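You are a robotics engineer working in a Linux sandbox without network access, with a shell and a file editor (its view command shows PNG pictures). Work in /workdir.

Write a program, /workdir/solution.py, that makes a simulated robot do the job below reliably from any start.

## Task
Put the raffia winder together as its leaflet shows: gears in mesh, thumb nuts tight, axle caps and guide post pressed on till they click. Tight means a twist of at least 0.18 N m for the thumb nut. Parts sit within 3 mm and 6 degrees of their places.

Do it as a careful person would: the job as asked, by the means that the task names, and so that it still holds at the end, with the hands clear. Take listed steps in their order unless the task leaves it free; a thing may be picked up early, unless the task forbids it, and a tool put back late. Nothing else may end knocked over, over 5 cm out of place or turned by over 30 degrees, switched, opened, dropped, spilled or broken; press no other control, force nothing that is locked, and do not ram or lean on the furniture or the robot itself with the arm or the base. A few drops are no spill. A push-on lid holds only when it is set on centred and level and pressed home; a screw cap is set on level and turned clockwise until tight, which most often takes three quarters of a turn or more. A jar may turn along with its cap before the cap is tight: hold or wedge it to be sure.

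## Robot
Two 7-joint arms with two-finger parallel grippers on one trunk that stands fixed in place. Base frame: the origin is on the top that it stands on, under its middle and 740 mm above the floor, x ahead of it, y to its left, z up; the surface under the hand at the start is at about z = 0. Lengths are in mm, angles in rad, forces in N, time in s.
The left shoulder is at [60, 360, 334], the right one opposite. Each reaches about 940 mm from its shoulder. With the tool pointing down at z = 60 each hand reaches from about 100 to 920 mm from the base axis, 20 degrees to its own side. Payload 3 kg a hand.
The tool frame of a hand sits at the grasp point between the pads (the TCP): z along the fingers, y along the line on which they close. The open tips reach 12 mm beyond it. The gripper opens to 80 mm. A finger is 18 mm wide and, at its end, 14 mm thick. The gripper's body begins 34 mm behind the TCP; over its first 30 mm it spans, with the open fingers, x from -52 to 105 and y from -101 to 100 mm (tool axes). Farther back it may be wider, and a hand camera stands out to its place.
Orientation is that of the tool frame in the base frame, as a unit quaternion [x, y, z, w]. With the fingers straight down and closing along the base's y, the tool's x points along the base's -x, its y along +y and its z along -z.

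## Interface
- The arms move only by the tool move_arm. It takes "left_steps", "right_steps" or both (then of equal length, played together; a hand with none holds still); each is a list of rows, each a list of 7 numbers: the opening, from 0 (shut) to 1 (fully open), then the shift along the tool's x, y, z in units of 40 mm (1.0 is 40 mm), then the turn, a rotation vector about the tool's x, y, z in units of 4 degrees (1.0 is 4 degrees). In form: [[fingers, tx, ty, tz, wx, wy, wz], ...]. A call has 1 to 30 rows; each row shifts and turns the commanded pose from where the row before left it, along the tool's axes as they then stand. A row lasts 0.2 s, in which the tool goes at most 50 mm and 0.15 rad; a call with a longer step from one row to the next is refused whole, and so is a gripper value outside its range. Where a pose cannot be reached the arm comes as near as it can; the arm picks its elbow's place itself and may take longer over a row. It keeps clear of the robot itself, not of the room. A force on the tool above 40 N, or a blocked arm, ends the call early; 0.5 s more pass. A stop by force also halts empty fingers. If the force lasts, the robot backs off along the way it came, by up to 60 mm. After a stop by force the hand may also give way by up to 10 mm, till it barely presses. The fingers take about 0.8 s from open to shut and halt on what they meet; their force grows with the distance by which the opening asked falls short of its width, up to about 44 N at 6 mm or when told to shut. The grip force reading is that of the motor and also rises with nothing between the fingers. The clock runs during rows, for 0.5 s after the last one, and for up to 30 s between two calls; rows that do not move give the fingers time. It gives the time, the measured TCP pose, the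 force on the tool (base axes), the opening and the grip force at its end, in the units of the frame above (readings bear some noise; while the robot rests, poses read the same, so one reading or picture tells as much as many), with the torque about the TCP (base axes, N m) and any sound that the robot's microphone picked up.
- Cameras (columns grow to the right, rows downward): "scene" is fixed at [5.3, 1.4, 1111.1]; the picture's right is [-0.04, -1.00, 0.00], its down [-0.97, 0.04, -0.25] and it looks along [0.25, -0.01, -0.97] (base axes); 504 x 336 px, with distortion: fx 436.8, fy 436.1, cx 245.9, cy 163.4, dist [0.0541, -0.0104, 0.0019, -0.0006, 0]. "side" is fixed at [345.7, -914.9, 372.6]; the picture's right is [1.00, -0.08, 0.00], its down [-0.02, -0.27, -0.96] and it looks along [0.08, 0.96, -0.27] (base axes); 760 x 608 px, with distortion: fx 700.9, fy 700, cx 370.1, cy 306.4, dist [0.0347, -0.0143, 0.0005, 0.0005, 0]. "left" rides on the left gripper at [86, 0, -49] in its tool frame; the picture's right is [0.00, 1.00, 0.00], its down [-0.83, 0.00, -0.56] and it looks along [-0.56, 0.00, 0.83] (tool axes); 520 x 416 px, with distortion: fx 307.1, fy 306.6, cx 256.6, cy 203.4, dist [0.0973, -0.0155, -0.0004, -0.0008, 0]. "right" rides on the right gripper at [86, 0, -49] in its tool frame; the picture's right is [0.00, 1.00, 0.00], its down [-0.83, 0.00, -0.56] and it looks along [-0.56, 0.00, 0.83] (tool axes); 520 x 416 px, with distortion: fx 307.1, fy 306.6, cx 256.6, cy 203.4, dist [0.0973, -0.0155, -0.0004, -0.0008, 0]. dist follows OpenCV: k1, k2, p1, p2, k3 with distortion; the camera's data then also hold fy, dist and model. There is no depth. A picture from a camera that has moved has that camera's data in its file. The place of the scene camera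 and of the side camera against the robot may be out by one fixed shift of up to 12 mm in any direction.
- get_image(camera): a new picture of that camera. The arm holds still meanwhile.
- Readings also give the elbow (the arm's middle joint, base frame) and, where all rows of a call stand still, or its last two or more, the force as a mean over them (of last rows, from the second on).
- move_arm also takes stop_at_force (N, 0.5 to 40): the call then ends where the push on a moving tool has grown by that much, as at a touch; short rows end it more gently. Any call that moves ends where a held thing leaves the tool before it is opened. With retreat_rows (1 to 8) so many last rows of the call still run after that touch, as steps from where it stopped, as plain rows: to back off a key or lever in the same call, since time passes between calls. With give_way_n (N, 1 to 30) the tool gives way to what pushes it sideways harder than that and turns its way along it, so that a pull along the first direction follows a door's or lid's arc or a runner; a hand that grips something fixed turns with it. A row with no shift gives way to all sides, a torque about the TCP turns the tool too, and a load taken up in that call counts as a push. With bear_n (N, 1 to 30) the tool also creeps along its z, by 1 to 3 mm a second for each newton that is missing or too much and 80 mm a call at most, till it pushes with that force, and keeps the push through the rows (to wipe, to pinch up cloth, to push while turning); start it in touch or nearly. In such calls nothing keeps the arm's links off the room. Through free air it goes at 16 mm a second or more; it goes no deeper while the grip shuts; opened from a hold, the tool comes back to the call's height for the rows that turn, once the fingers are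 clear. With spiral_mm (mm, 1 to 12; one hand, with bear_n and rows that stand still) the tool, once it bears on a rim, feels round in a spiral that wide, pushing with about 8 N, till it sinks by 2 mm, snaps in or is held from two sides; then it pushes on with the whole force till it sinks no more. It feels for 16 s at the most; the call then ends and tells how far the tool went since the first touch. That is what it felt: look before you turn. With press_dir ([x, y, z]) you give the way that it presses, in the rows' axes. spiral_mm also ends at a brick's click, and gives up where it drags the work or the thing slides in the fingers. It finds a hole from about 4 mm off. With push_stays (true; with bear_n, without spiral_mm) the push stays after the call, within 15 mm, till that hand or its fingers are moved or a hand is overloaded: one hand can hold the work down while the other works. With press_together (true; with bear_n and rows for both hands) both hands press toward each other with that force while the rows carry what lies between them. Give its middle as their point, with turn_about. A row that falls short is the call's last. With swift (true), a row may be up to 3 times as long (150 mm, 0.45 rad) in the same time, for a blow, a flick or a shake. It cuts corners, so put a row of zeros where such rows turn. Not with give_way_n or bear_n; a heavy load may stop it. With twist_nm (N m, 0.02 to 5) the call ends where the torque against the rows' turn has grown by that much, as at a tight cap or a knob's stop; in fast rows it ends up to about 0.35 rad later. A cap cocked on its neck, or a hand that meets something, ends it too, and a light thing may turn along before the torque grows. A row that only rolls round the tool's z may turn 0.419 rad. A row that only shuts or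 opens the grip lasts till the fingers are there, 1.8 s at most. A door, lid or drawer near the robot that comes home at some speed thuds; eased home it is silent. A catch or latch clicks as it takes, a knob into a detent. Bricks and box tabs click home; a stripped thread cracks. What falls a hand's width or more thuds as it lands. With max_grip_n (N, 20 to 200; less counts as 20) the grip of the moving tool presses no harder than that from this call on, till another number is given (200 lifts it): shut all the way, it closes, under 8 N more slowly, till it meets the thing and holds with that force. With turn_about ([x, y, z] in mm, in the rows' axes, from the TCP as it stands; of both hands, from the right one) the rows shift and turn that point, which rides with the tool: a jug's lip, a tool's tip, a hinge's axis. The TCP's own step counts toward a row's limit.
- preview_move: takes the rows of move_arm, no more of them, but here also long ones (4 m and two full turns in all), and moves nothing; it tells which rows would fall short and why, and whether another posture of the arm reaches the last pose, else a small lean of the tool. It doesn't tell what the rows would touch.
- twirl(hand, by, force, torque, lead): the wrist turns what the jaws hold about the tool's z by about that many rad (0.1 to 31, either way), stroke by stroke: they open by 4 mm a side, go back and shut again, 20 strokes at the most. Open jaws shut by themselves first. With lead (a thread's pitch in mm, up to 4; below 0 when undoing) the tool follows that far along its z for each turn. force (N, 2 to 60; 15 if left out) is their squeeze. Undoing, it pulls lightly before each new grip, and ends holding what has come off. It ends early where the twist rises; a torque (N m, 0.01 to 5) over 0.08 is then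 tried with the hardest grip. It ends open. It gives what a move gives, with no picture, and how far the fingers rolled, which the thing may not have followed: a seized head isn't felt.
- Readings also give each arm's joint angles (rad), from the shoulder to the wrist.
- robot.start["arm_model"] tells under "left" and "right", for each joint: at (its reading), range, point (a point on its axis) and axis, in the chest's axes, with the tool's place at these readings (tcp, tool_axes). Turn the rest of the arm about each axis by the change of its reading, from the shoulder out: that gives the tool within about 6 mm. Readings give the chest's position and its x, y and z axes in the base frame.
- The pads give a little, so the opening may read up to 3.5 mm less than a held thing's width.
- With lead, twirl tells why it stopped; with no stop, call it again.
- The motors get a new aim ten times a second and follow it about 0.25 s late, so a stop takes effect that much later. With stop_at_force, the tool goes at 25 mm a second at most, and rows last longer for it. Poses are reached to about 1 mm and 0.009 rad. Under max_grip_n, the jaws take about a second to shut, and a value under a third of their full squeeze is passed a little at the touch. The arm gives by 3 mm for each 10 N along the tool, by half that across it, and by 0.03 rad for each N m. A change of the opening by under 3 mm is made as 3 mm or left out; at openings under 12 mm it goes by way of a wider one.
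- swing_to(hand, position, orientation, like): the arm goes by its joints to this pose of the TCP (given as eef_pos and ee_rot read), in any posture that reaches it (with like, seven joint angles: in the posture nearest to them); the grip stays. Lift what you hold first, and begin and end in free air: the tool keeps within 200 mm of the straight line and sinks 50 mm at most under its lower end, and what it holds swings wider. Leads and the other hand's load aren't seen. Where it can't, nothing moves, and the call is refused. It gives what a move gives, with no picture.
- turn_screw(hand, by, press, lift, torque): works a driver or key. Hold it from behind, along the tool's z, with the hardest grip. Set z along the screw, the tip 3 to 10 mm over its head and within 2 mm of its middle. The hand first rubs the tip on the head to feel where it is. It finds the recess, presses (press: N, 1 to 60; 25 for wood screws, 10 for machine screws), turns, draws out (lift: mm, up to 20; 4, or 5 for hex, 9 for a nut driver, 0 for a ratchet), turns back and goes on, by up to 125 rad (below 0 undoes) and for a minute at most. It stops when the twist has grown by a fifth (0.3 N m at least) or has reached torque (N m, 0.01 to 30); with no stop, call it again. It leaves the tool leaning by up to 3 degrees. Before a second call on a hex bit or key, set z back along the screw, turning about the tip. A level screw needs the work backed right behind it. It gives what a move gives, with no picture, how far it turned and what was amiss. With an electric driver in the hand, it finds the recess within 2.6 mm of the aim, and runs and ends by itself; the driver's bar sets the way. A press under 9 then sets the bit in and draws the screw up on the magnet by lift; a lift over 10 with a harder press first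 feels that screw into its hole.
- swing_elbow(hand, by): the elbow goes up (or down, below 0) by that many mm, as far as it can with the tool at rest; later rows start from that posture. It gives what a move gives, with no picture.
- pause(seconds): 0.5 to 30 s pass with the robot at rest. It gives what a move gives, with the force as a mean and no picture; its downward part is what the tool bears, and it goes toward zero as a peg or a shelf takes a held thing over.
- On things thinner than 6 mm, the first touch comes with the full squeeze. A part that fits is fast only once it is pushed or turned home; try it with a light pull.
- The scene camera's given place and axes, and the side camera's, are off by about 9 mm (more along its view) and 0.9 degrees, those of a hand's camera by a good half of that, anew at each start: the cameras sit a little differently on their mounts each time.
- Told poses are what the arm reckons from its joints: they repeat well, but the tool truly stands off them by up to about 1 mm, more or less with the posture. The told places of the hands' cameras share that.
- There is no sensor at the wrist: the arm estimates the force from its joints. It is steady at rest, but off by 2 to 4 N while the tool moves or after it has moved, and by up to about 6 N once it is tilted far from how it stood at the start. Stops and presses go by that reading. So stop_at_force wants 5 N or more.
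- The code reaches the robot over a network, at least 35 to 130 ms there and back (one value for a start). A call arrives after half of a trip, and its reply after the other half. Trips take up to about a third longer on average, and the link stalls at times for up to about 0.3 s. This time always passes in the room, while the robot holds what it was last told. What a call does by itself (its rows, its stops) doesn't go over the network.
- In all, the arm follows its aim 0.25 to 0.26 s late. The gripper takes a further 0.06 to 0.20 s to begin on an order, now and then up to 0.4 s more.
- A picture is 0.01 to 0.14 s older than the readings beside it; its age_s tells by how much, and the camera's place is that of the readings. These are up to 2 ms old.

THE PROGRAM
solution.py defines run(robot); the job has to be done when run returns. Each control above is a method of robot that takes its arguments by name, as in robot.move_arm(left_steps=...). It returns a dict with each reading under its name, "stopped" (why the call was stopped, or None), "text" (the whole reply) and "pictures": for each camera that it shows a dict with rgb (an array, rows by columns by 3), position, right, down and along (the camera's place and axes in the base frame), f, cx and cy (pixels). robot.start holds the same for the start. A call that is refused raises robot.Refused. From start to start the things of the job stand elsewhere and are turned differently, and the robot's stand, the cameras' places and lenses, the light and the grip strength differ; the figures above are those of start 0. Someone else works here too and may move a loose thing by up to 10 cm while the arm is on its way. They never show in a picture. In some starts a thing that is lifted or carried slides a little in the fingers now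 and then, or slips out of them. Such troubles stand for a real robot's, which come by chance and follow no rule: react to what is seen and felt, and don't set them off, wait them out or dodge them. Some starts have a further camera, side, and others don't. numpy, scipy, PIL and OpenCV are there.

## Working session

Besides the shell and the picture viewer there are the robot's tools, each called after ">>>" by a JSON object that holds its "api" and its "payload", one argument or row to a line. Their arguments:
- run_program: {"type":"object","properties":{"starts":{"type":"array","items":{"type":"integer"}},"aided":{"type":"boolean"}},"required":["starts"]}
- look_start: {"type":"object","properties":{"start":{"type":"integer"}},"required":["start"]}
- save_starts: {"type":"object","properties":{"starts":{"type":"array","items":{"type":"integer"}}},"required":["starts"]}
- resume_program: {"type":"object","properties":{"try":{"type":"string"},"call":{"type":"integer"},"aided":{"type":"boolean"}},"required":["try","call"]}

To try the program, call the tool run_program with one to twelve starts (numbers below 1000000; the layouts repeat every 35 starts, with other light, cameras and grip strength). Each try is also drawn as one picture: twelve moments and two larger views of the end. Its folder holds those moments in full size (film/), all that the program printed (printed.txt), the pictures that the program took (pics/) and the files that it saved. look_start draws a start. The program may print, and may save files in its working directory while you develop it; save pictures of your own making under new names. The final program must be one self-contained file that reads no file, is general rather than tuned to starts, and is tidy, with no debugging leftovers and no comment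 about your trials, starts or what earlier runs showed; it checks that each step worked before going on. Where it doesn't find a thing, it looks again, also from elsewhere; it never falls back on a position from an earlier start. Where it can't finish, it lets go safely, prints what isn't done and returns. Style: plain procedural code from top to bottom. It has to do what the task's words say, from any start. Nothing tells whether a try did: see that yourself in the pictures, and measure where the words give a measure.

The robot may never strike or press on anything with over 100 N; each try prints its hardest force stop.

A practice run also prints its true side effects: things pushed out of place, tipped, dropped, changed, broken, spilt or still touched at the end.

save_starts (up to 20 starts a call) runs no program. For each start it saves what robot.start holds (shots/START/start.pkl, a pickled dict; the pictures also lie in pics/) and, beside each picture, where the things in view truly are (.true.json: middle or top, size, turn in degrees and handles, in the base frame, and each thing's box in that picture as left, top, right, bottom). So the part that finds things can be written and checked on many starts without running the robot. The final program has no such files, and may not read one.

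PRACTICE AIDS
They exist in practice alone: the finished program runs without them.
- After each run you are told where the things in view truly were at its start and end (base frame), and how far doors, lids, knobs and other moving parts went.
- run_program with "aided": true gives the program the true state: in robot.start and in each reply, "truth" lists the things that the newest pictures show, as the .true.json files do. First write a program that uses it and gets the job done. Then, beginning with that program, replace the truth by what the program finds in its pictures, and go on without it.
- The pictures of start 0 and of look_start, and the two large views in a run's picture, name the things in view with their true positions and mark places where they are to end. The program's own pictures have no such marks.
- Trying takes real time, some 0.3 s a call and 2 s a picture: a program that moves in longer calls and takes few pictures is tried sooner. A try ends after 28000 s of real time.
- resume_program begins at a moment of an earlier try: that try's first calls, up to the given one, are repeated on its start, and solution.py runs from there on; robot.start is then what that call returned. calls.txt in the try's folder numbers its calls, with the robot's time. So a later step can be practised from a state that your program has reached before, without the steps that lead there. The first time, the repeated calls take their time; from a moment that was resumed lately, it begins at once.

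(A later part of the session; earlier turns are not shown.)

View /workdir/v/scenes0.png

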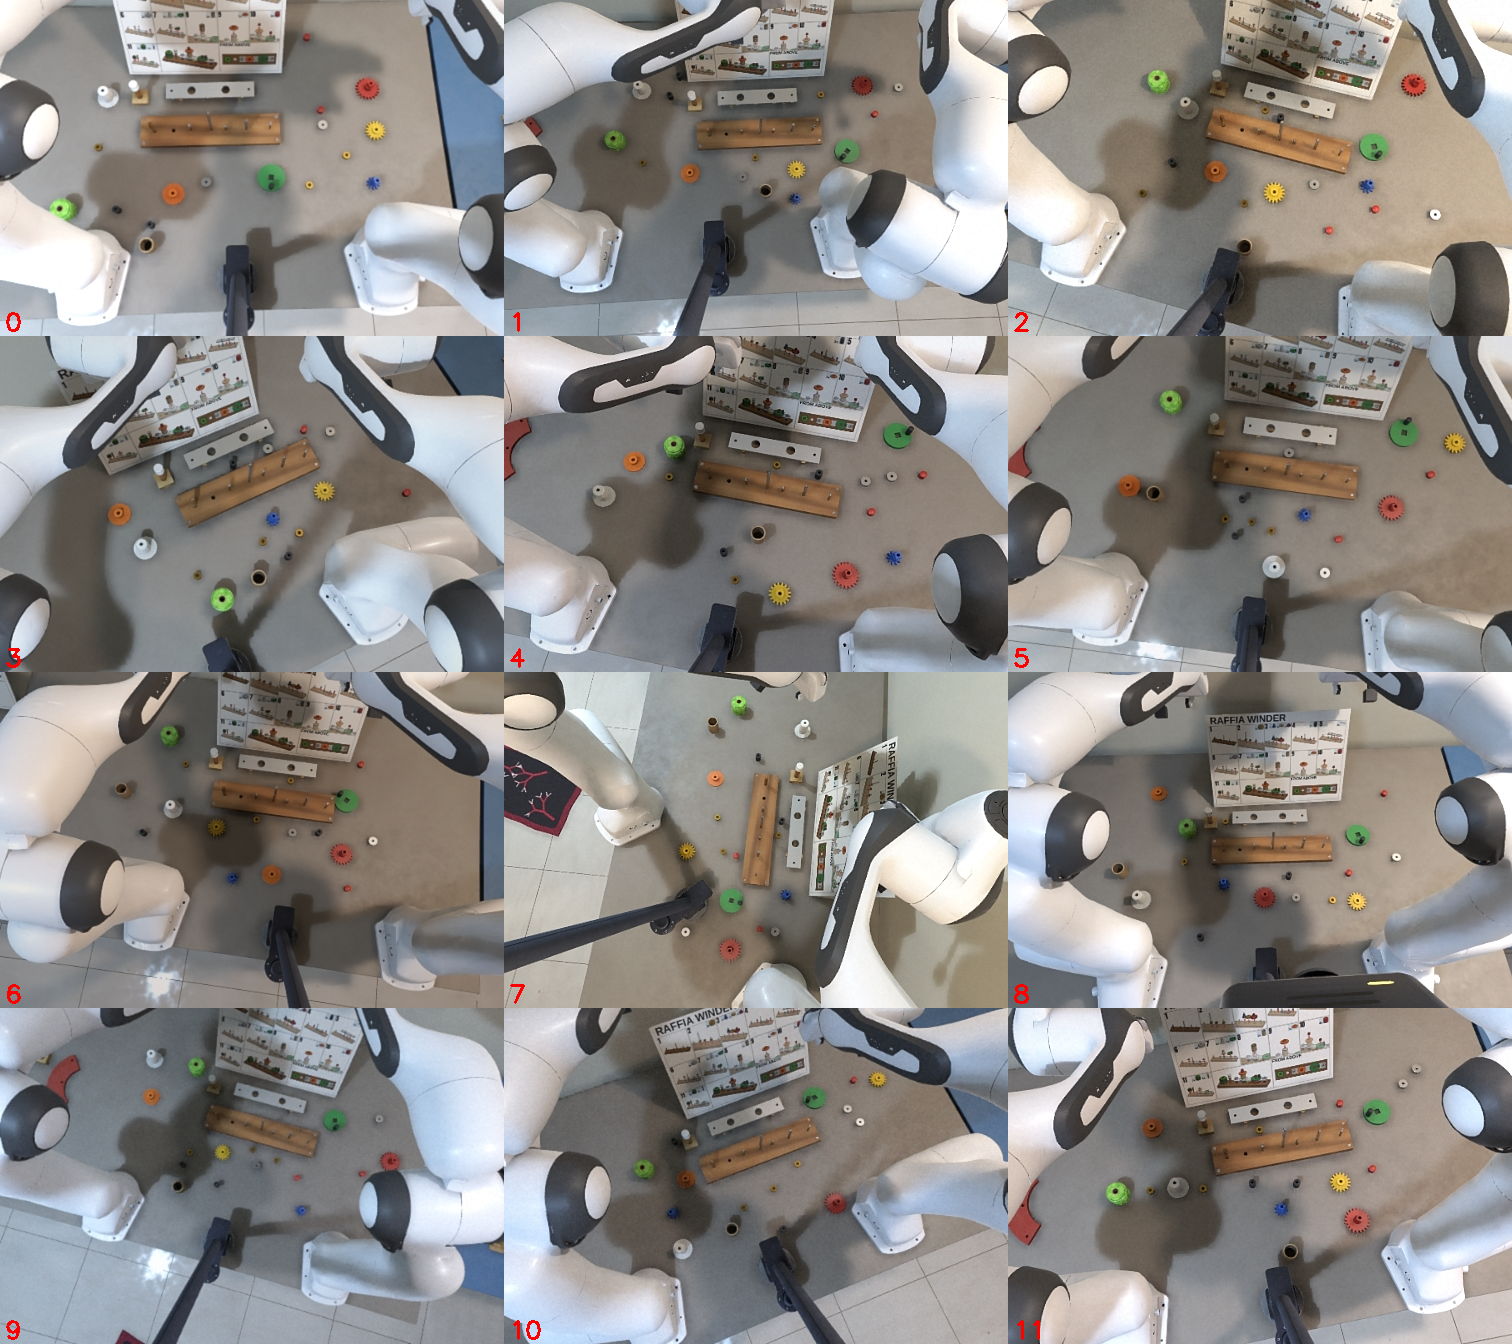

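View /workdir/v/scenes1.png

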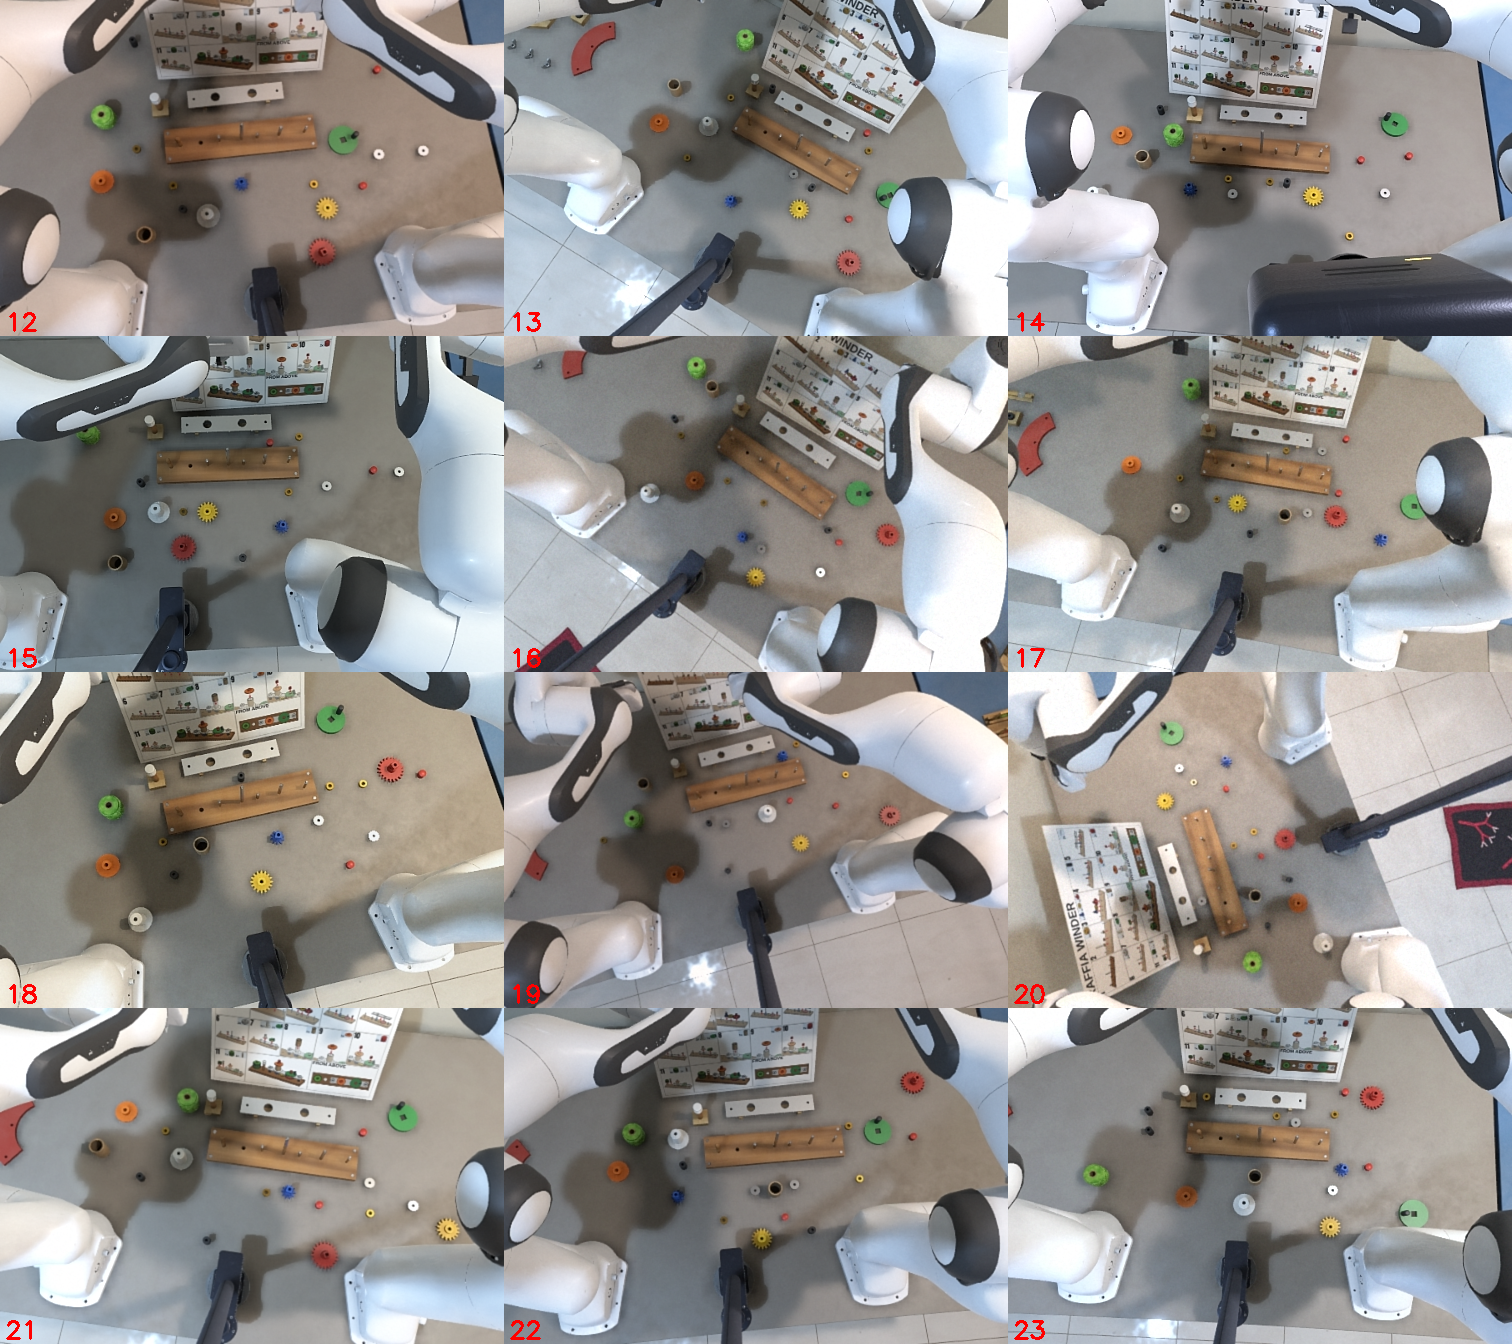

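View /workdir/v/scenes2.png

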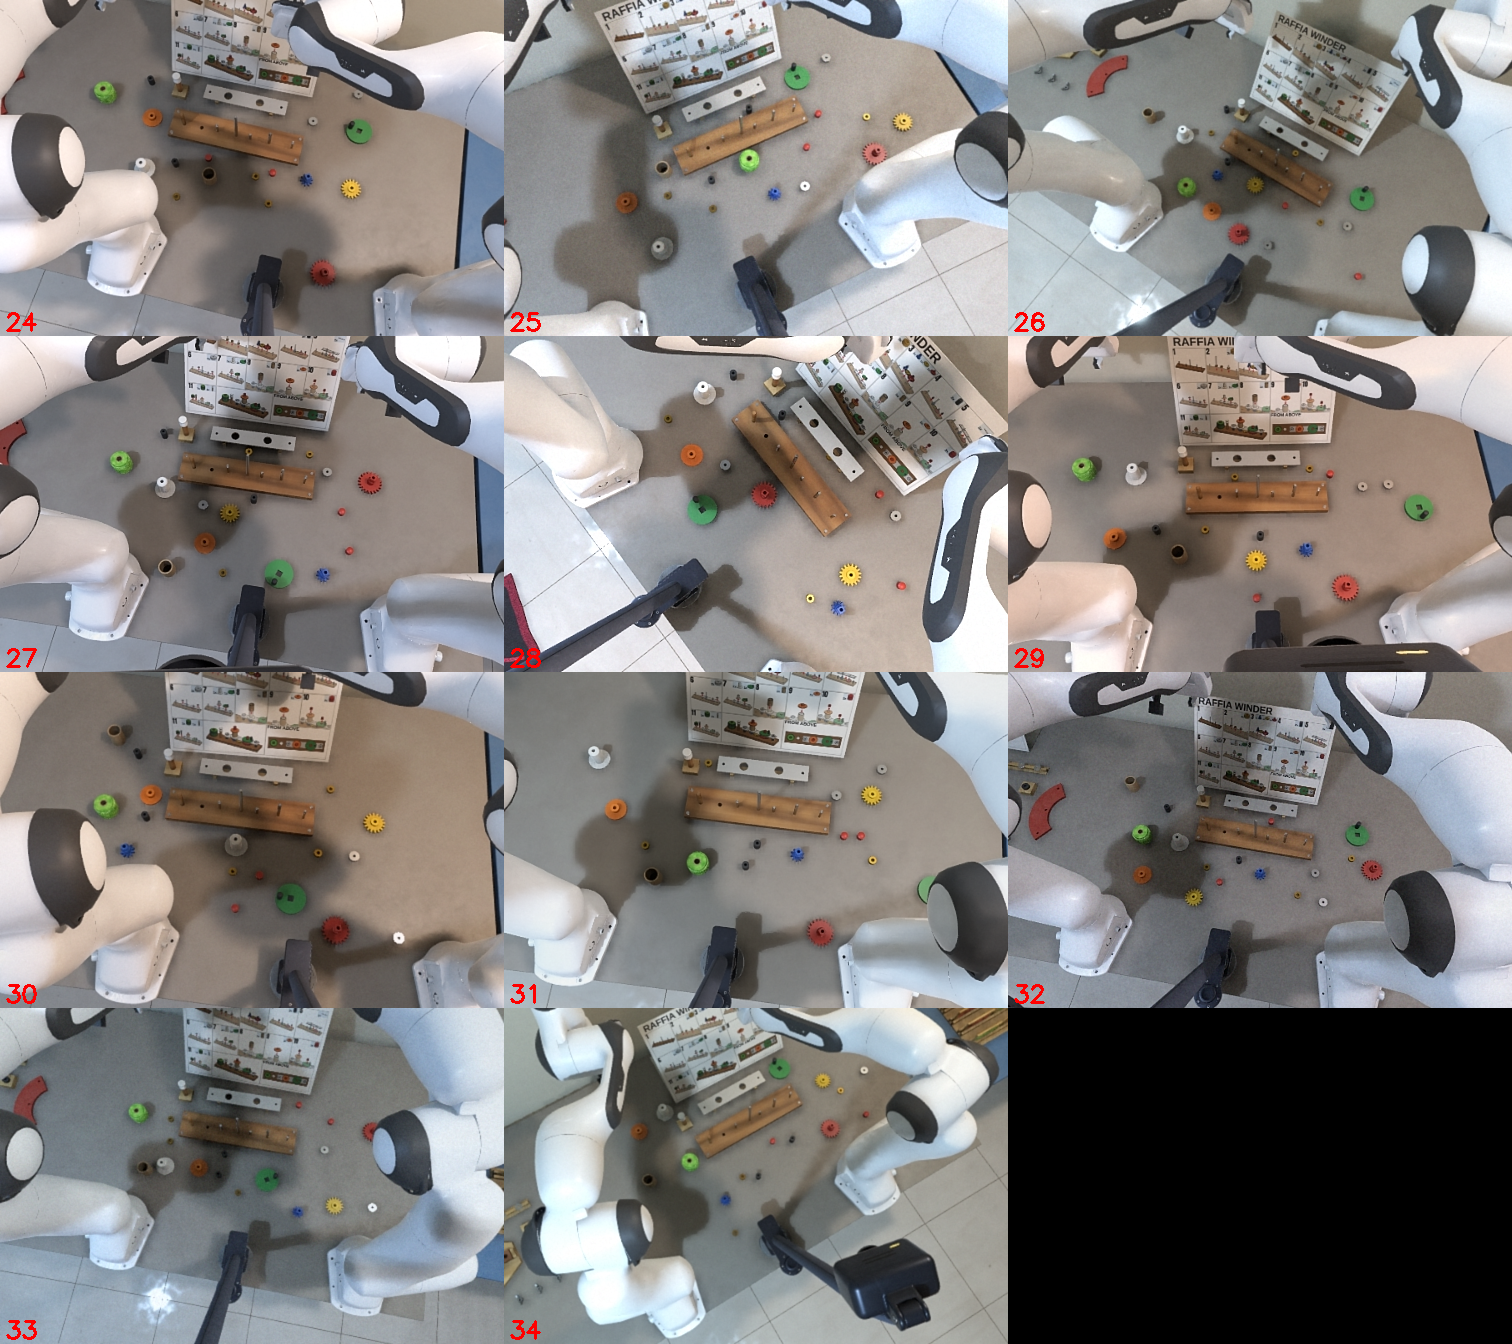

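```bash
cd /workdir; python3 -c "
import json, numpy as np, collections
D=collections.defaultdict(list)
for i in range(35):
    t=json.load(open(f'shots/{i}/pics/000_scene.true.json'))
    if set(t)!={'time_s','things'}: print(t.keys())
    print(i,len(t['things']),[(x['centre'],x['yaw']) for x in t['things'] if x['name']=='gear guard'])
    for x in t['things']:
        D[x['name']].append(x['centre']+x['size']+[x['tilt']])
        if set(x)-{'name','centre','size','yaw','tilt','foot_top_z','box'}: print(x)
np.set_printoptions(suppress=True,linewidth=200)
for k,v in D.items():
    v=np.array(v); print(k,len(v),v.min(0),v.max(0))
import matplotlib
" ; pip list 2>/dev/null; which gcc g++ cc clang
```

```text
0 16 [([500.0, 65.0, 15.0], -90.0)]
1 16 [([450.0, -135.0, 15.0], -90.0)]
2 16 [([500.0, -35.0, 15.0], -90.0)]
3 16 [([500.0, -235.0, 15.0], -90.0)]
4 16 [([500.0, -35.0, 15.0], -90.0)]
5 16 [([500.0, -35.0, 15.0], -90.0)]
6 16 [([500.0, 65.0, 15.0], -90.0)]
7 16 [([400.0, -25.0, 15.0], -135.0)]
8 16 [([500.0, -35.0, 15.0], -90.0)]
9 16 [([500.0, -35.0, 15.0], -90.0)]
10 16 [([450.0, -85.0, 15.0], -90.0)]
11 16 [([500.0, -85.0, 15.0], -90.0)]
12 16 [([500.0, 15.0, 15.0], -90.0)]
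13 16 [([500.0, -35.0, 15.0], -90.0)]
14 16 [([500.0, 65.0, 15.0], -90.0)]
15 16 [([500.0, -135.0, 15.0], -90.0)]
16 16 [([500.0, -35.0, 15.0], -90.0)]
17 16 [([500.0, -35.0, 15.0], -90.0)]
18 16 [([500.0, -35.0, 15.0], -90.0)]
19 16 [([500.0, -85.0, 15.0], -90.0)]
20 16 [([500.0, -35.0, 15.0], -90.0)]
21 16 [([450.0, -85.0, 15.0], -90.0)]
22 16 [([450.0, -135.0, 15.0], -90.0)]
23 16 [([450.0, -35.0, 15.0], -90.0)]
24 16 [([500.0, 165.0, 15.0], -90.0)]
25 16 [([500.0, -135.0, 15.0], -90.0)]
26 16 [([500.0, 65.0, 15.0], -90.0)]
27 16 [([500.0, 65.0, 15.0], -90.0)]
28 16 [([500.0, 65.0, 15.0], -90.0)]
29 16 [([500.0, 15.0, 15.0], -90.0)]
30 16 [([500.0, 165.0, 15.0], -90.0)]
31 16 [([500.0, -35.0, 15.0], -90.0)]
32 16 [([500.0, -35.0, 15.0], -90.0)]
33 16 [([500.0, 65.0, 15.0], -90.0)]
34 16 [([500.0, -135.0, 15.0], -90.0)]
brass bush 105 [  88. -473.    5.   19.   19.   10.    0.] [502. 383.   5.  19.  19.  10.   0.]
large gear 35 [  10. -610.   20.   65.   65.   40.    0.] [636.  51.  20.  65.  65.  40.   0.]
small gear 35 [ 134. -376.   20.   35.   34.   40.    0.] [448. 428.  20.  35.  34.  40.   0.]
middle gear 35 [  85. -556.    9.   53.   53.   18.    0.] [526. 222.   9.  53.  53.  18.   0.]
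pillar 70 [  87. -254.   14.   18.   18.   29.    0.] [670. 455.  14.  18.  18.  29.   0.]
gear guard 35 [ 400. -235.   15.  240.   44.    5.    0.] [500. 165.  15. 240.  44.   5.   0.]
hand wheel 35 [  92. -570.   20.   72.   72.   40.    0.] [606. 114.  20.  72.  72.  40.   0.]
reel 35 [ 128. -126.   27.   56.   56.   53.    0.] [656. 470.  27.  56.  56.  53.   0.]
card core 35 [  85. -150.   24.   36.   36.   48.    0.] [556. 518.  24.  36.  36.  48.   0.]
top flange 35 [156.  40.   9.  56.  56.  17.   0.] [607. 446.   9.  56.  56.  17.   0.]
small raffia spool 35 [ 148. -122.   25.   52.   49.   50.    0.] [608. 555.  25.  52.  49.  50.   0.]
thumb nut 70 [ -62. -582.    7.   26.   26.   14.    0.] [597. 168.   7.  26.  26.  14.   0.]Traceback (most recent call last):
  File "<string>", line 14, in <module>
    import matplotlib
ModuleNotFoundError: No module named 'matplotlib'
which: no gcc in (/usr/local/sbin:/usr/local/bin:/usr/sbin:/usr/bin:/sbin:/bin)
which: no g++ in (/usr/local/sbin:/usr/local/bin:/usr/sbin:/usr/bin:/sbin:/bin)
which: no cc in (/usr/local/sbin:/usr/local/bin:/usr/sbin:/usr/bin:/sbin:/bin)
which: no clang in (/usr/local/sbin:/usr/local/bin:/usr/sbin:/usr/bin:/sbin:/bin)
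```

>>> {"api": "look_start", "payload": {
  "start": 3
}}

```text
t: 0.0
left_eef_pos: [595.7, -94.4, 322.5]
left_ee_rot: [0.0, 1.0, 0.001, 0.001]
left_force: [0.0, 0.0, 0.0]
left_moment: [0.0, 0.0, 0.0]
left_grip_width: 79.9
left_grasp_force: 0.0
left_joint angles: [0.621, 0.503, 0.108, 1.389, -0.056, 1.251, 0.735]
left_elbow: [236.8, 222.1, 572.0]
right_eef_pos: [410.0, -445.6, 358.3]
right_ee_rot: [-0.001, 1.0, 0.0, 0.0]
right_force: [0.0, 0.0, 0.0]
right_moment: [0.0, 0.0, 0.0]
right_grip_width: 79.9
right_grasp_force: 0.1
right_joint angles: [-0.236, -0.609, -0.003, 2.585, -0.003, 1.168, -0.239]
right_elbow: [-50.2, -334.1, 639.9]
chest position: [-0.0, 0.0, 333.8]
chest axes: [[1.0, 0.0004, 0.0], [-0.0004, 1.0, 0.0], [0.0, 0.0, 1.0]]
pictures: runs/003_start3/pics/000_scene.png, runs/003_start3/pics/000_right.png, runs/003_start3/pics/000_left.png, runs/003_start3/pics/000_side.png
```

```bash
cd /workdir; cat > lib0.py <<'EOF'
import numpy as np, cv2, pickle, json, time
from scipy.spatial.transform import Rotation as Rot
np.set_printoptions(suppress=True, precision=2, linewidth=200)

def Kmat(p): return np.array([[p['f'],0,p['cx']],[0,p.get('fy',p['f']),p['cy']],[0,0,1.]])
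def rays(p, uv):
    uv=np.asarray(uv,float).reshape(-1,1,2)
    n=cv2.undistortPoints(uv,Kmat(p),np.array(p['dist'],float)).reshape(-1,2)
    return n[:,:1]*np.array(p['right'])+n[:,1:]*np.array(p['down'])+np.array(p['along'])
def onplane(p,uv,z):
    d=rays(p,uv); o=np.array(p['position'])
    return o+d*((z-o[2])/d[:,2:3])
def proj(p,X):
    X=np.asarray(X,float).reshape(-1,3)-np.array(p['position'])
    c=np.stack([X@np.array(p['right']),X@np.array(p['down']),X@np.array(p['along'])],1)
    return cv2.projectPoints(c,np.zeros(3),np.zeros(3),Kmat(p),np.array(p['dist'],float))[0].reshape(-1,2)
def pose(r,h): return np.array(r[h+'_eef_pos'],float), Rot.from_quat(r[h+'_ee_rot']).as_matrix()
DOWN=np.diag([-1.,1,-1])
def Rz(a): return Rot.from_euler('z',a,degrees=True).as_matrix()
def Ry(a): return Rot.from_euler('y',a,degrees=True).as_matrix()
def Rx(a): return Rot.from_euler('x',a,degrees=True).as_matrix()
def rows_to(p0,R0,p1,R1,g,step=45,ang=0.14):
    rv=Rot.from_matrix(R0.T@R1).as_rotvec()
    n=int(max(1,np.ceil(np.linalg.norm(p1-p0)/step),np.ceil(np.linalg.norm(rv)/ang)))
    out=[];R=R0
    for i in range(n):
        d=R.T@(p1-p0)/n
        out.append([g,*(d/40),*(np.degrees(rv/n)/4)])
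        R=R@Rot.from_rotvec(rv/n).as_matrix()
    return [[float(x) for x in r] for r in out]
EOF
python3 -c "
from lib0 import *
s=pickle.load(open('shots/0/start.pkl','rb'))
p=s['pictures']['side']
a=onplane(p,[[478,418]],0)[0];print(a)
d=rays(p,[[613,208]])[0];o=p['position'];print(o+d*(a[1]-o[1])/d[1])
p=s['pictures']['scene']
print(onplane(p,[[129,74],[281,73],[139,115],[280,113],[281,143],[139,146],[140,98]],0))
"
cat > solution.py <<'EOF'
import sys; sys.path.insert(0,'/workdir')
EOF
cat lib0.py > solution.py; cat >> solution.py <<'EOF'

def run(robot):
    import os; print(os.getcwd(), [a for a in dir(robot) if not a.startswith('_')])
    r=robot.start
    st={'r':r}
    def go(h,p,R,g=1.0):
        p0,R0=pose(st['r'],h)
        rows=rows_to(p0,R0,np.array(p,float),R,g)
        for i in range(0,len(rows),30):
            t=time.time()
            st['r']=robot.move_arm(**{h+'_steps':rows[i:i+30]})
        print('goal',np.array(p),pose(st['r'],h)[0],st['r']['stopped'],list(st['r']['pictures']),time.time()-t)
    R=Ry(-22)@DOWN
    n=np.array([0.83,0,-0.56]); up=np.array([0.56,0,0.83])
    first=True
    for v,ys in ((215,(190,65,-60)),(140,(-60,65,190)),(85,(190,65,-60))):
        for y in ys:
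            c=np.array([555,y,0])+up*v-n*165
            if v==85: c=c+[0,0,20]
            p=c-R@np.array([86,0,-49])
            go('left',p,R)
            if first: print(st['r']['text']); print(st['r'].keys())
            t=time.time()
            q=robot.get_image(camera='left')
            if first: print(q['text']); print(q.keys(), time.time()-t)
            first=False
EOF
```

```text
[ 551.06 -110.7     0.  ]
[ 701.51 -110.7   263.67]
[[ 556.31  301.72    0.  ]
 [ 543.54 -117.2     0.  ]
 [ 435.06  272.28    0.  ]
 [ 426.04 -107.58    0.  ]
 [ 341.19 -105.24    0.  ]
 [ 347.76  270.58    0.  ]
 [ 484.17  270.48    0.  ]]
```

>>> {"api": "run_program", "payload": {
  "starts": [0]
}}

```text
start 0: the program ran to its end; ended at 14 s after 18 calls; force stops 0; side effects: none; picture: runs/004_start0/film.png
truly, at the start (base frame, mm): brass bush middle [229.0, -190.0, 5.0], turned 81.0 degrees; brass bush middle [347.0, 362.0, 5.0], turned 159.0 degrees; brass bush middle [308.0, -293.0, 5.0], turned -148.0 degrees; large gear middle [498.0, -368.0, 20.0], turned -146.0 degrees; small gear middle [231.0, -357.0, 20.0], turned -77.0 degrees; middle gear middle [374.0, -377.0, 9.0], turned 19.0 degrees; pillar middle [137.0, 217.0, 14.0], turned -54.0 degrees; pillar middle [178.0, 302.0, 14.0], turned -158.0 degrees; gear guard middle [500.0, 65.0, 15.0], turned -90.0 degrees; hand wheel middle [252.0, -92.0, 20.0], turned 174.0 degrees; reel middle [488.0, 344.0, 27.0], turned 20.0 degrees; card core middle [85.0, 220.0, 24.0], turned -173.0 degrees; top flange middle [216.0, 163.0, 9.0], turned -141.0 degrees; small raffia spool middle [179.0, 431.0, 25.0], turned -76.0 degrees; thumb nut middle [244.0, 78.0, 7.0], turned -33.0 degrees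; thumb nut middle [393.0, -236.0, 7.0], turned 96.0 degrees
truly, at the end (base frame, mm): brass bush middle [229.0, -190.0, 5.0], turned 81.0 degrees; brass bush middle [347.0, 362.0, 5.0], turned 159.0 degrees; brass bush middle [308.0, -293.0, 5.0], turned -148.0 degrees; large gear middle [498.0, -368.0, 20.0], turned -146.0 degrees; small gear middle [231.0, -357.0, 20.0], turned -77.0 degrees; middle gear middle [374.0, -377.0, 9.0], turned 19.0 degrees; pillar middle [137.0, 217.0, 14.0], turned -54.0 degrees; pillar middle [178.0, 302.0, 14.0], turned -158.0 degrees; gear guard middle [500.0, 65.0, 15.0], turned -90.0 degrees; hand wheel middle [252.0, -92.0, 20.0], turned 174.0 degrees; reel middle [488.0, 344.0, 27.0], turned 20.0 degrees; card core middle [85.0, 220.0, 24.0], turned -173.0 degrees; top flange middle [216.0, 163.0, 9.0], turned -141.0 degrees; small raffia spool middle [179.0, 431.0, 25.0], turned -76.0 degrees; thumb nut middle [244.0, 78.0, 7.0], turned -33.0 degrees; thumb nut middle [393.0, -236.0, 7.0], turned 96.0 degrees
/workdir/runs/004_start0 ['Refused', 'start']
goal [636.54 190.   257.63] [636.9 188.9 257.6] None [] 1.4649624824523926
t: 1.3
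left_eef_pos: [636.9, 188.9, 257.6]
left_ee_rot: [-0.002, 0.981, 0.0, 0.194]
left_force: [0.7, -2.3, 2.2]
left_moment: [0.28, 0.23, 0.14]
left_grip_width: 80.1
left_grasp_force: 0.1
left_joint angles: [0.253, 0.119, 0.037, 2.25, -0.286, 0.414, 0.534]
left_elbow: [175.0, 327.0, 637.9]
right_eef_pos: [480.6, -432.0, 361.9]
right_ee_rot: [0.0, 1.0, 0.001, 0.0]
right_force: [-0.2, -0.6, 0.3]
right_moment: [0.08, 0.0, 0.02]
right_grip_width: 80.1
right_grasp_force: 0.1
right_joint angles: [-0.173, -0.389, 0.003, 2.4, 0.002, 1.133, -0.171]
right_elbow: [16.8, -351.8, 657.9]
left joints allow a turn about the tool's z of: [4.189, -1.571]
chest position: [0.1, 0.1, 334.0]
chest axes: [[1.0, 0.0001, 0.0], [-0.0001, 1.0, 0.0], [0.0, 0.0, 1.0]]
dict_keys(['stopped', 'text', 't', 'left_eef_pos', 'left_ee_rot', 'left_force', 'left_moment', 'left_grip_width', 'left_grasp_force', 'left_joint angles', 'left_elbow', 'right_eef_pos', 'right_ee_rot', 'right_force', 'right_moment', 'right_grip_width', 'right_grasp_force', 'right_joint angles', 'right_elbow', "left joints allow a turn about the tool's z of", 'chest position', 'chest axes', 'pictures'])
taken
dict_keys(['stopped', 'text', 'taken', 'pictures']) 0.5344462394714355
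goal [636.54  65.   257.63] [635.5  66.  257.4] None [] 1.8391532897949219
goal [636.54 -60.   257.63] [637.3 -59.7 257.5] None [] 1.1917150020599365
goal [594.54 -60.   195.38] [594.7 -60.7 195.7] None [] 1.2170991897583008
goal [594.54  65.   195.38] [594.9  65.3 195.6] None [] 1.179271936416626
goal [594.54 190.   195.38] [593.2 190.8 195.2] None [] 2.1639416217803955
goal [563.74 190.   169.73] [564.  189.3 169.2] None [] 0.8821673393249512
goal [563.74  65.   169.73] [563.9  65.6 169.8] None [] 1.874582290649414
goal [563.74 -60.   169.73] [562.9 -60.4 170.8] None [] 1.419388771057129
```

```bash
cd /workdir; ls -R runs/004_start0 | head -70; cat runs/004_start0/calls.txt | cut -c1-200 | head; python3 -c "
import cv2,glob,numpy as np
f=sorted(glob.glob('runs/004_start0/pics/*_left.png'));print(f)
im=[cv2.imread(x)[::-1,::-1] for x in f[-9:]]
im[3:6]=im[3:6][::-1]
cv2.imwrite('v/a.png',np.vstack([np.hstack(im[i*3:i*3+3]) for i in range(3)]))
"
```

```text
runs/004_start0:
calls.txt
film
film.png
pics
printed.txt
solution.py

runs/004_start0/film:
00_0s.png
01_0s.png
02_7s.png
03_7s.png
04_7s.png
05_7s.png
06_12s.png
07_12s.png
08_12s.png
09_12s.png
10_14s.png
11_14s.png

runs/004_start0/pics:
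000_left.json
000_left.png
000_right.json
000_right.png
000_scene.json
000_scene.png
000_side.json
000_side.png
002_left.json
002_left.png
004_left.json
004_left.png
006_left.json
006_left.png
009_left.json
009_left.png
011_left.json
011_left.png
013_left.json
013_left.png
015_left.json
015_left.png
018_left.json
018_left.png
020_left.json
020_left.png
1 1.3 s move_arm
2 1.4 s get_image
3 3.4 s move_arm
4 3.5 s get_image
5 4.7 s move_arm
6 4.8 s get_image
7 6.6 s move_arm
8 6.7 s get_image
9 8.0 s move_arm
10 8.1 s get_image
['runs/004_start0/pics/000_left.png', 'runs/004_start0/pics/002_left.png', 'runs/004_start0/pics/004_left.png', 'runs/004_start0/pics/006_left.png', 'runs/004_start0/pics/009_left.png', 'runs/004_start0/pics/011_left.png', 'runs/004_start0/pics/013_left.png', 'runs/004_start0/pics/015_left.png', 'runs/004_start0/pics/018_left.png', 'runs/004_start0/pics/020_left.png']
```

View /workdir/v/a.png

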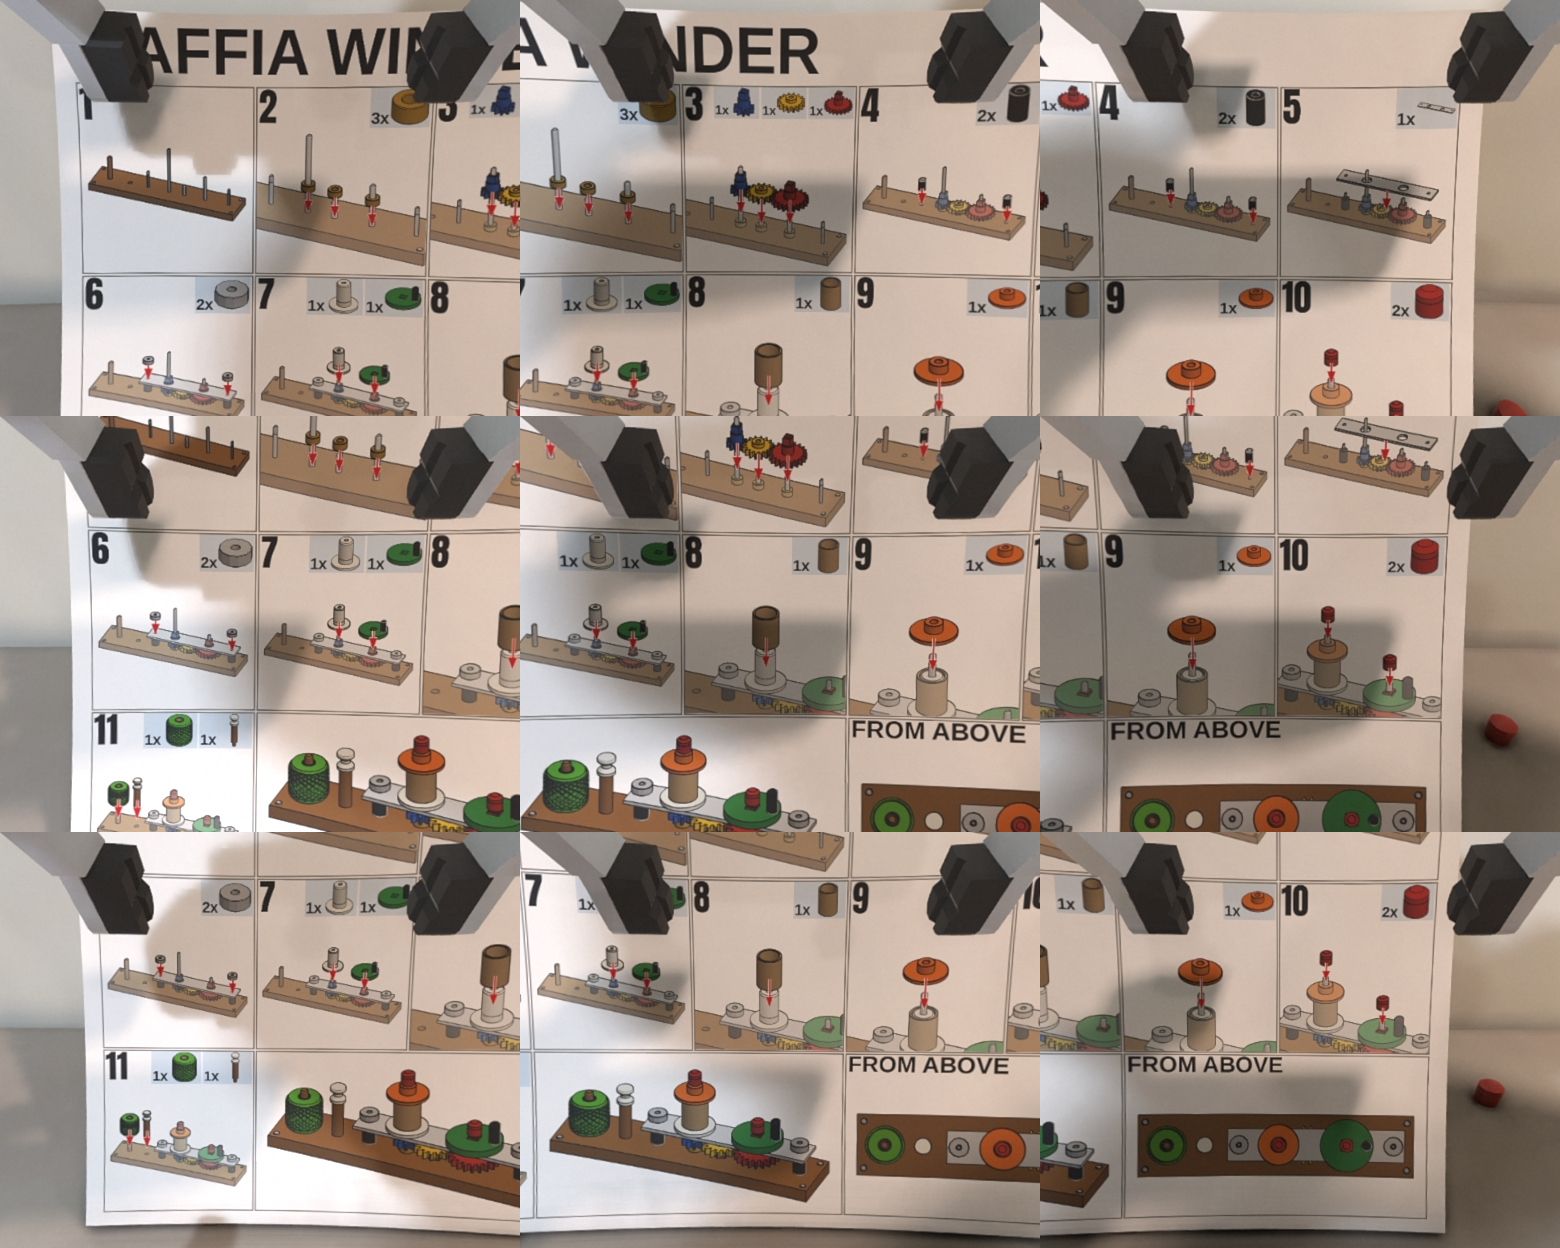

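```bash
cd /workdir; cat lib0.py > solution.py; cat >> solution.py <<'EOF'

def run(robot):
    r=robot.start
    st={'r':r}; log=[]
    def go(h,p,R,g=1.0):
        p0,R0=pose(st['r'],h)
        rows=rows_to(p0,R0,np.array(p,float),R,g)
        for i in range(0,len(rows),30):
            st['r']=robot.move_arm(**{h+'_steps':rows[i:i+30]})
        p1,R1=pose(st['r'],h)
        print('goal',np.array(p),p1-p,np.degrees(Rot.from_matrix(R.T@R1).as_rotvec()),st['r']['stopped'],st['r'][h+'_joint angles'],st['r'][h+'_force'])
    def snap(h,name):
        q=robot.get_image(camera=h)['pictures'][h]
        log.append(dict(name=name,hand=h,pic=q,r={k:v for k,v in st['r'].items() if k!='pictures'}))
    def look(h,name,xy,top,yaw=0,off=25,hi=130):
        R=Rz(yaw)@DOWN
        p=np.array([xy[0],xy[1],top+18.])-R[:,0]*off
        p0,R0=pose(st['r'],h)
        if np.linalg.norm(p0[:2]-p[:2])>1:
            if p0[2]<hi-5: go(h,[p0[0],p0[1],hi],R0)
            go(h,[p[0],p[1],hi],R)
        go(h,p,R); snap(h,name)
    go('left',[450,166,300],DOWN)
    look('left','reel',(488,344),53)
    look('left','post',(484,255),80,off=10)
    look('left','bush',(347,362),10,off=35)
    look('left','flange',(216,163),17,yaw=-60)
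    look('left','nut',(244,78),14,yaw=-45,off=35)
    look('left','pillar',(137,217),50,yaw=-120,off=20)
    look('left','core',(85,220),48,yaw=-120,off=20)
    look('left','spool',(179,431),50,yaw=90)
    go('left',pose(st['r'],'left')[0]+[60,0,100],pose(st['r'],'left')[1])
    go('left',[400,300,160],DOWN)
    for y in (220,150,80,10,-60):
        go('left',[400,y,125],DOWN); snap('left','base')
    for y in (-20,65,150):
        go('left',[480,y,125],DOWN); snap('left','guard')
    go('left',[450,400,250],DOWN)
    look('right','large',(498,-368),40)
    look('right','mid',(374,-377),18,off=30)
    look('right','small',(231,-357),40,yaw=60)
    look('right','wheel',(252,-92),40,yaw=30)
    look('right','cap',(432,-232),18,yaw=0,off=35)
    go('right',[400,-230,130],DOWN)
    # low side views of the base
    for y in (-60,30,120):
        R=Ry(-25)@DOWN
        go('right',[300,y,130],R);go('right',[335,y,75],R); snap('right','baseside')
        go('right',[300,y,130],R)
    pickle.dump(log,open('log.pkl','wb'))
EOF
```

```text
(no output)
```

>>> {"api": "run_program", "payload": {
  "starts": [0]
}}

```text
start 0: the program ran to its end; ended at 76 s after 79 calls; force stops 0; side effects: none; picture: runs/005_start0/film.png
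truly, at the start (base frame, mm): brass bush middle [229.0, -190.0, 5.0], turned 81.0 degrees; brass bush middle [347.0, 362.0, 5.0], turned 159.0 degrees; brass bush middle [308.0, -293.0, 5.0], turned -148.0 degrees; large gear middle [498.0, -368.0, 20.0], turned -146.0 degrees; small gear middle [231.0, -357.0, 20.0], turned -77.0 degrees; middle gear middle [374.0, -377.0, 9.0], turned 19.0 degrees; pillar middle [137.0, 217.0, 14.0], turned -54.0 degrees; pillar middle [178.0, 302.0, 14.0], turned -158.0 degrees; gear guard middle [500.0, 65.0, 15.0], turned -90.0 degrees; hand wheel middle [252.0, -92.0, 20.0], turned 174.0 degrees; reel middle [488.0, 344.0, 27.0], turned 20.0 degrees; card core middle [85.0, 220.0, 24.0], turned -173.0 degrees; top flange middle [216.0, 163.0, 9.0], turned -141.0 degrees; small raffia spool middle [179.0, 431.0, 25.0], turned -76.0 degrees; thumb nut middle [244.0, 78.0, 7.0], turned -33.0 degrees; thumb nut middle [393.0, -236.0, 7.0], turned 96.0 degrees
truly, at the end (base frame, mm): brass bush middle [229.0, -190.0, 5.0], turned 81.0 degrees; brass bush middle [347.0, 362.0, 5.0], turned 159.0 degrees; brass bush middle [308.0, -293.0, 5.0], turned -148.0 degrees; large gear middle [498.0, -368.0, 20.0], turned -146.0 degrees; small gear middle [231.0, -357.0, 20.0], turned -77.0 degrees; middle gear middle [374.0, -377.0, 9.0], turned 19.0 degrees; pillar middle [137.0, 217.0, 14.0], turned -54.0 degrees; pillar middle [178.0, 302.0, 14.0], turned -158.0 degrees; gear guard middle [500.0, 65.0, 15.0], turned -90.0 degrees; hand wheel middle [252.0, -92.0, 20.0], turned 174.0 degrees; reel middle [488.0, 344.0, 27.0], turned 20.0 degrees; card core middle [85.0, 220.0, 24.0], turned -173.0 degrees; top flange middle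 [216.0, 163.0, 9.0], turned -141.0 degrees; small raffia spool middle [179.0, 431.0, 25.0], turned -76.0 degrees; thumb nut middle [244.0, 78.0, 7.0], turned -33.0 degrees; thumb nut middle [393.0, -236.0, 7.0], turned 96.0 degrees
, -0.159, 0.068, 2.902, 0.03, 0.393, -0.07] [1.0, -1.5, 0.4]
goal [ 404. -377.   36.] [0.1 0.1 0.7] [0.   0.11 0.  ] None [-0.091, 0.232, 0.019, 2.854, -0.084, 0.058, 0.012] [0.5, -0.9, 1.1]
goal [ 404.1 -376.9  130. ] [-0.5  0.4 -0.4] [ 0.   -0.11  0.  ] None [-0.133, -0.159, 0.094, 2.904, 0.04, 0.396, -0.075] [0.7, -2.0, -2.7]
goal [ 243.5  -335.35  130.  ] [ 80.5  -21.25   0.5 ] [-0.1  -0.06 29.62] None [-0.925, -1.016, 1.377, 3.033, 1.312, 1.04, -1.332] [0.0, -0.9, -0.2]
goal [ 243.5  -335.35   58.  ] [ 80.6  -21.25  72.4 ] [-0.16  0.04 29.73] None [-0.927, -1.014, 1.377, 3.033, 1.312, 1.04, -1.33] [0.0, -1.1, -0.3]
goal [273.65 -79.5  130.  ] [  50.05 -272.6     0.1 ] [-0.14  0.08 -0.27] None [-0.916, -1.049, 1.393, 3.032, 1.332, 1.073, -1.321] [-0.4, -0.6, -0.3]
goal [273.65 -79.5   58.  ] [  50.05 -272.7    72.1 ] [-0.14  0.08 -0.27] None [-0.916, -1.049, 1.393, 3.032, 1.332, 1.073, -1.321] [-0.3, -0.6, -0.3]
goal [ 467. -232.  130.] [ 0.  -0.3 -0.4] [0.   0.   0.11] None [-1.236, -1.07, 1.635, 2.527, 1.314, 1.131, -0.546] [-0.7, -1.4, -1.5]
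goal [ 467. -232.   36.] [ 0.5 -1.  -0.4] [0.   0.   0.11] None [-1.395, -1.131, 1.922, 2.47, 1.545, 1.018, -0.634] [0.1, -0.9, -1.0]
goal [ 400 -230  130] [-0.3  0.6  0.3] [-0.11 -0.23  0.11] None [-0.974, -0.981, 1.553, 2.728, 1.297, 1.04, -0.49] [0.2, -0.6, 0.2]
goal [300 -60 130] [-1.4  0.1 -0.4] [ 0.31  0.18 -0.19] None [-0.325, -0.958, 1.756, 2.779, 1.377, 0.511, 0.208] [0.4, -2.6, 1.0]
goal [335 -60  75] [ 0.3  0.2 -0.1] [-0.14  0.18 -0.09] None [-0.838, -0.717, 2.152, 2.635, 1.531, 0.152, -0.065] [-0.1, -0.6, 0.7]
goal [300 -60 130] [-0.5 -0.7  0.9] [-0.11 -0.18  0.02] None [-0.377, -0.707, 1.766, 2.81, 1.166, 0.276, 0.323] [0.5, -0.4, -1.8]
goal [300  30 130] [ 1.   0.1 -0.4] [ 0.11 -0.18 -0.02] None [-0.51, -0.812, 1.859, 2.58, 0.988, 0.398, 0.541] [0.7, -1.9, 0.1]
goal [335  30  75] [-1.3  0.2 -0.7] [-0.02  0.29 -0.11] None [-0.867, -0.771, 2.166, 2.489, 1.061, 0.215, 0.426] [0.4, -1.4, 0.6]
goal [300  30 130] [ 0.  -0.9  0.1] [-0.36 -0.07 -0.04] None [-0.525, -0.752, 1.866, 2.595, 0.922, 0.353, 0.579] [1.5, -1.3, -0.4]
goal [300 120 130] [ 0.9  0.3 -0.3] [ 0.7  -0.07 -0.04] None [-0.735, -0.74, 2.005, 2.346, 0.567, 0.426, 0.904] [0.7, -2.8, 0.8]
goal [335 120  75] [-0.1  0.6 -0.2] [-0.47 -0.07 -0.01] None [-0.988, -0.801, 2.227, 2.279, 0.658, 0.283, 0.808] [-0.8, -2.1, 0.4]
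goal [300 120 130] [ 0.1 -0.6  0.5] [0.07 0.18 0.34] None [-0.731, -0.735, 2.004, 2.353, 0.581, 0.415, 0.894] [0.3, -2.7, -0.2]
```

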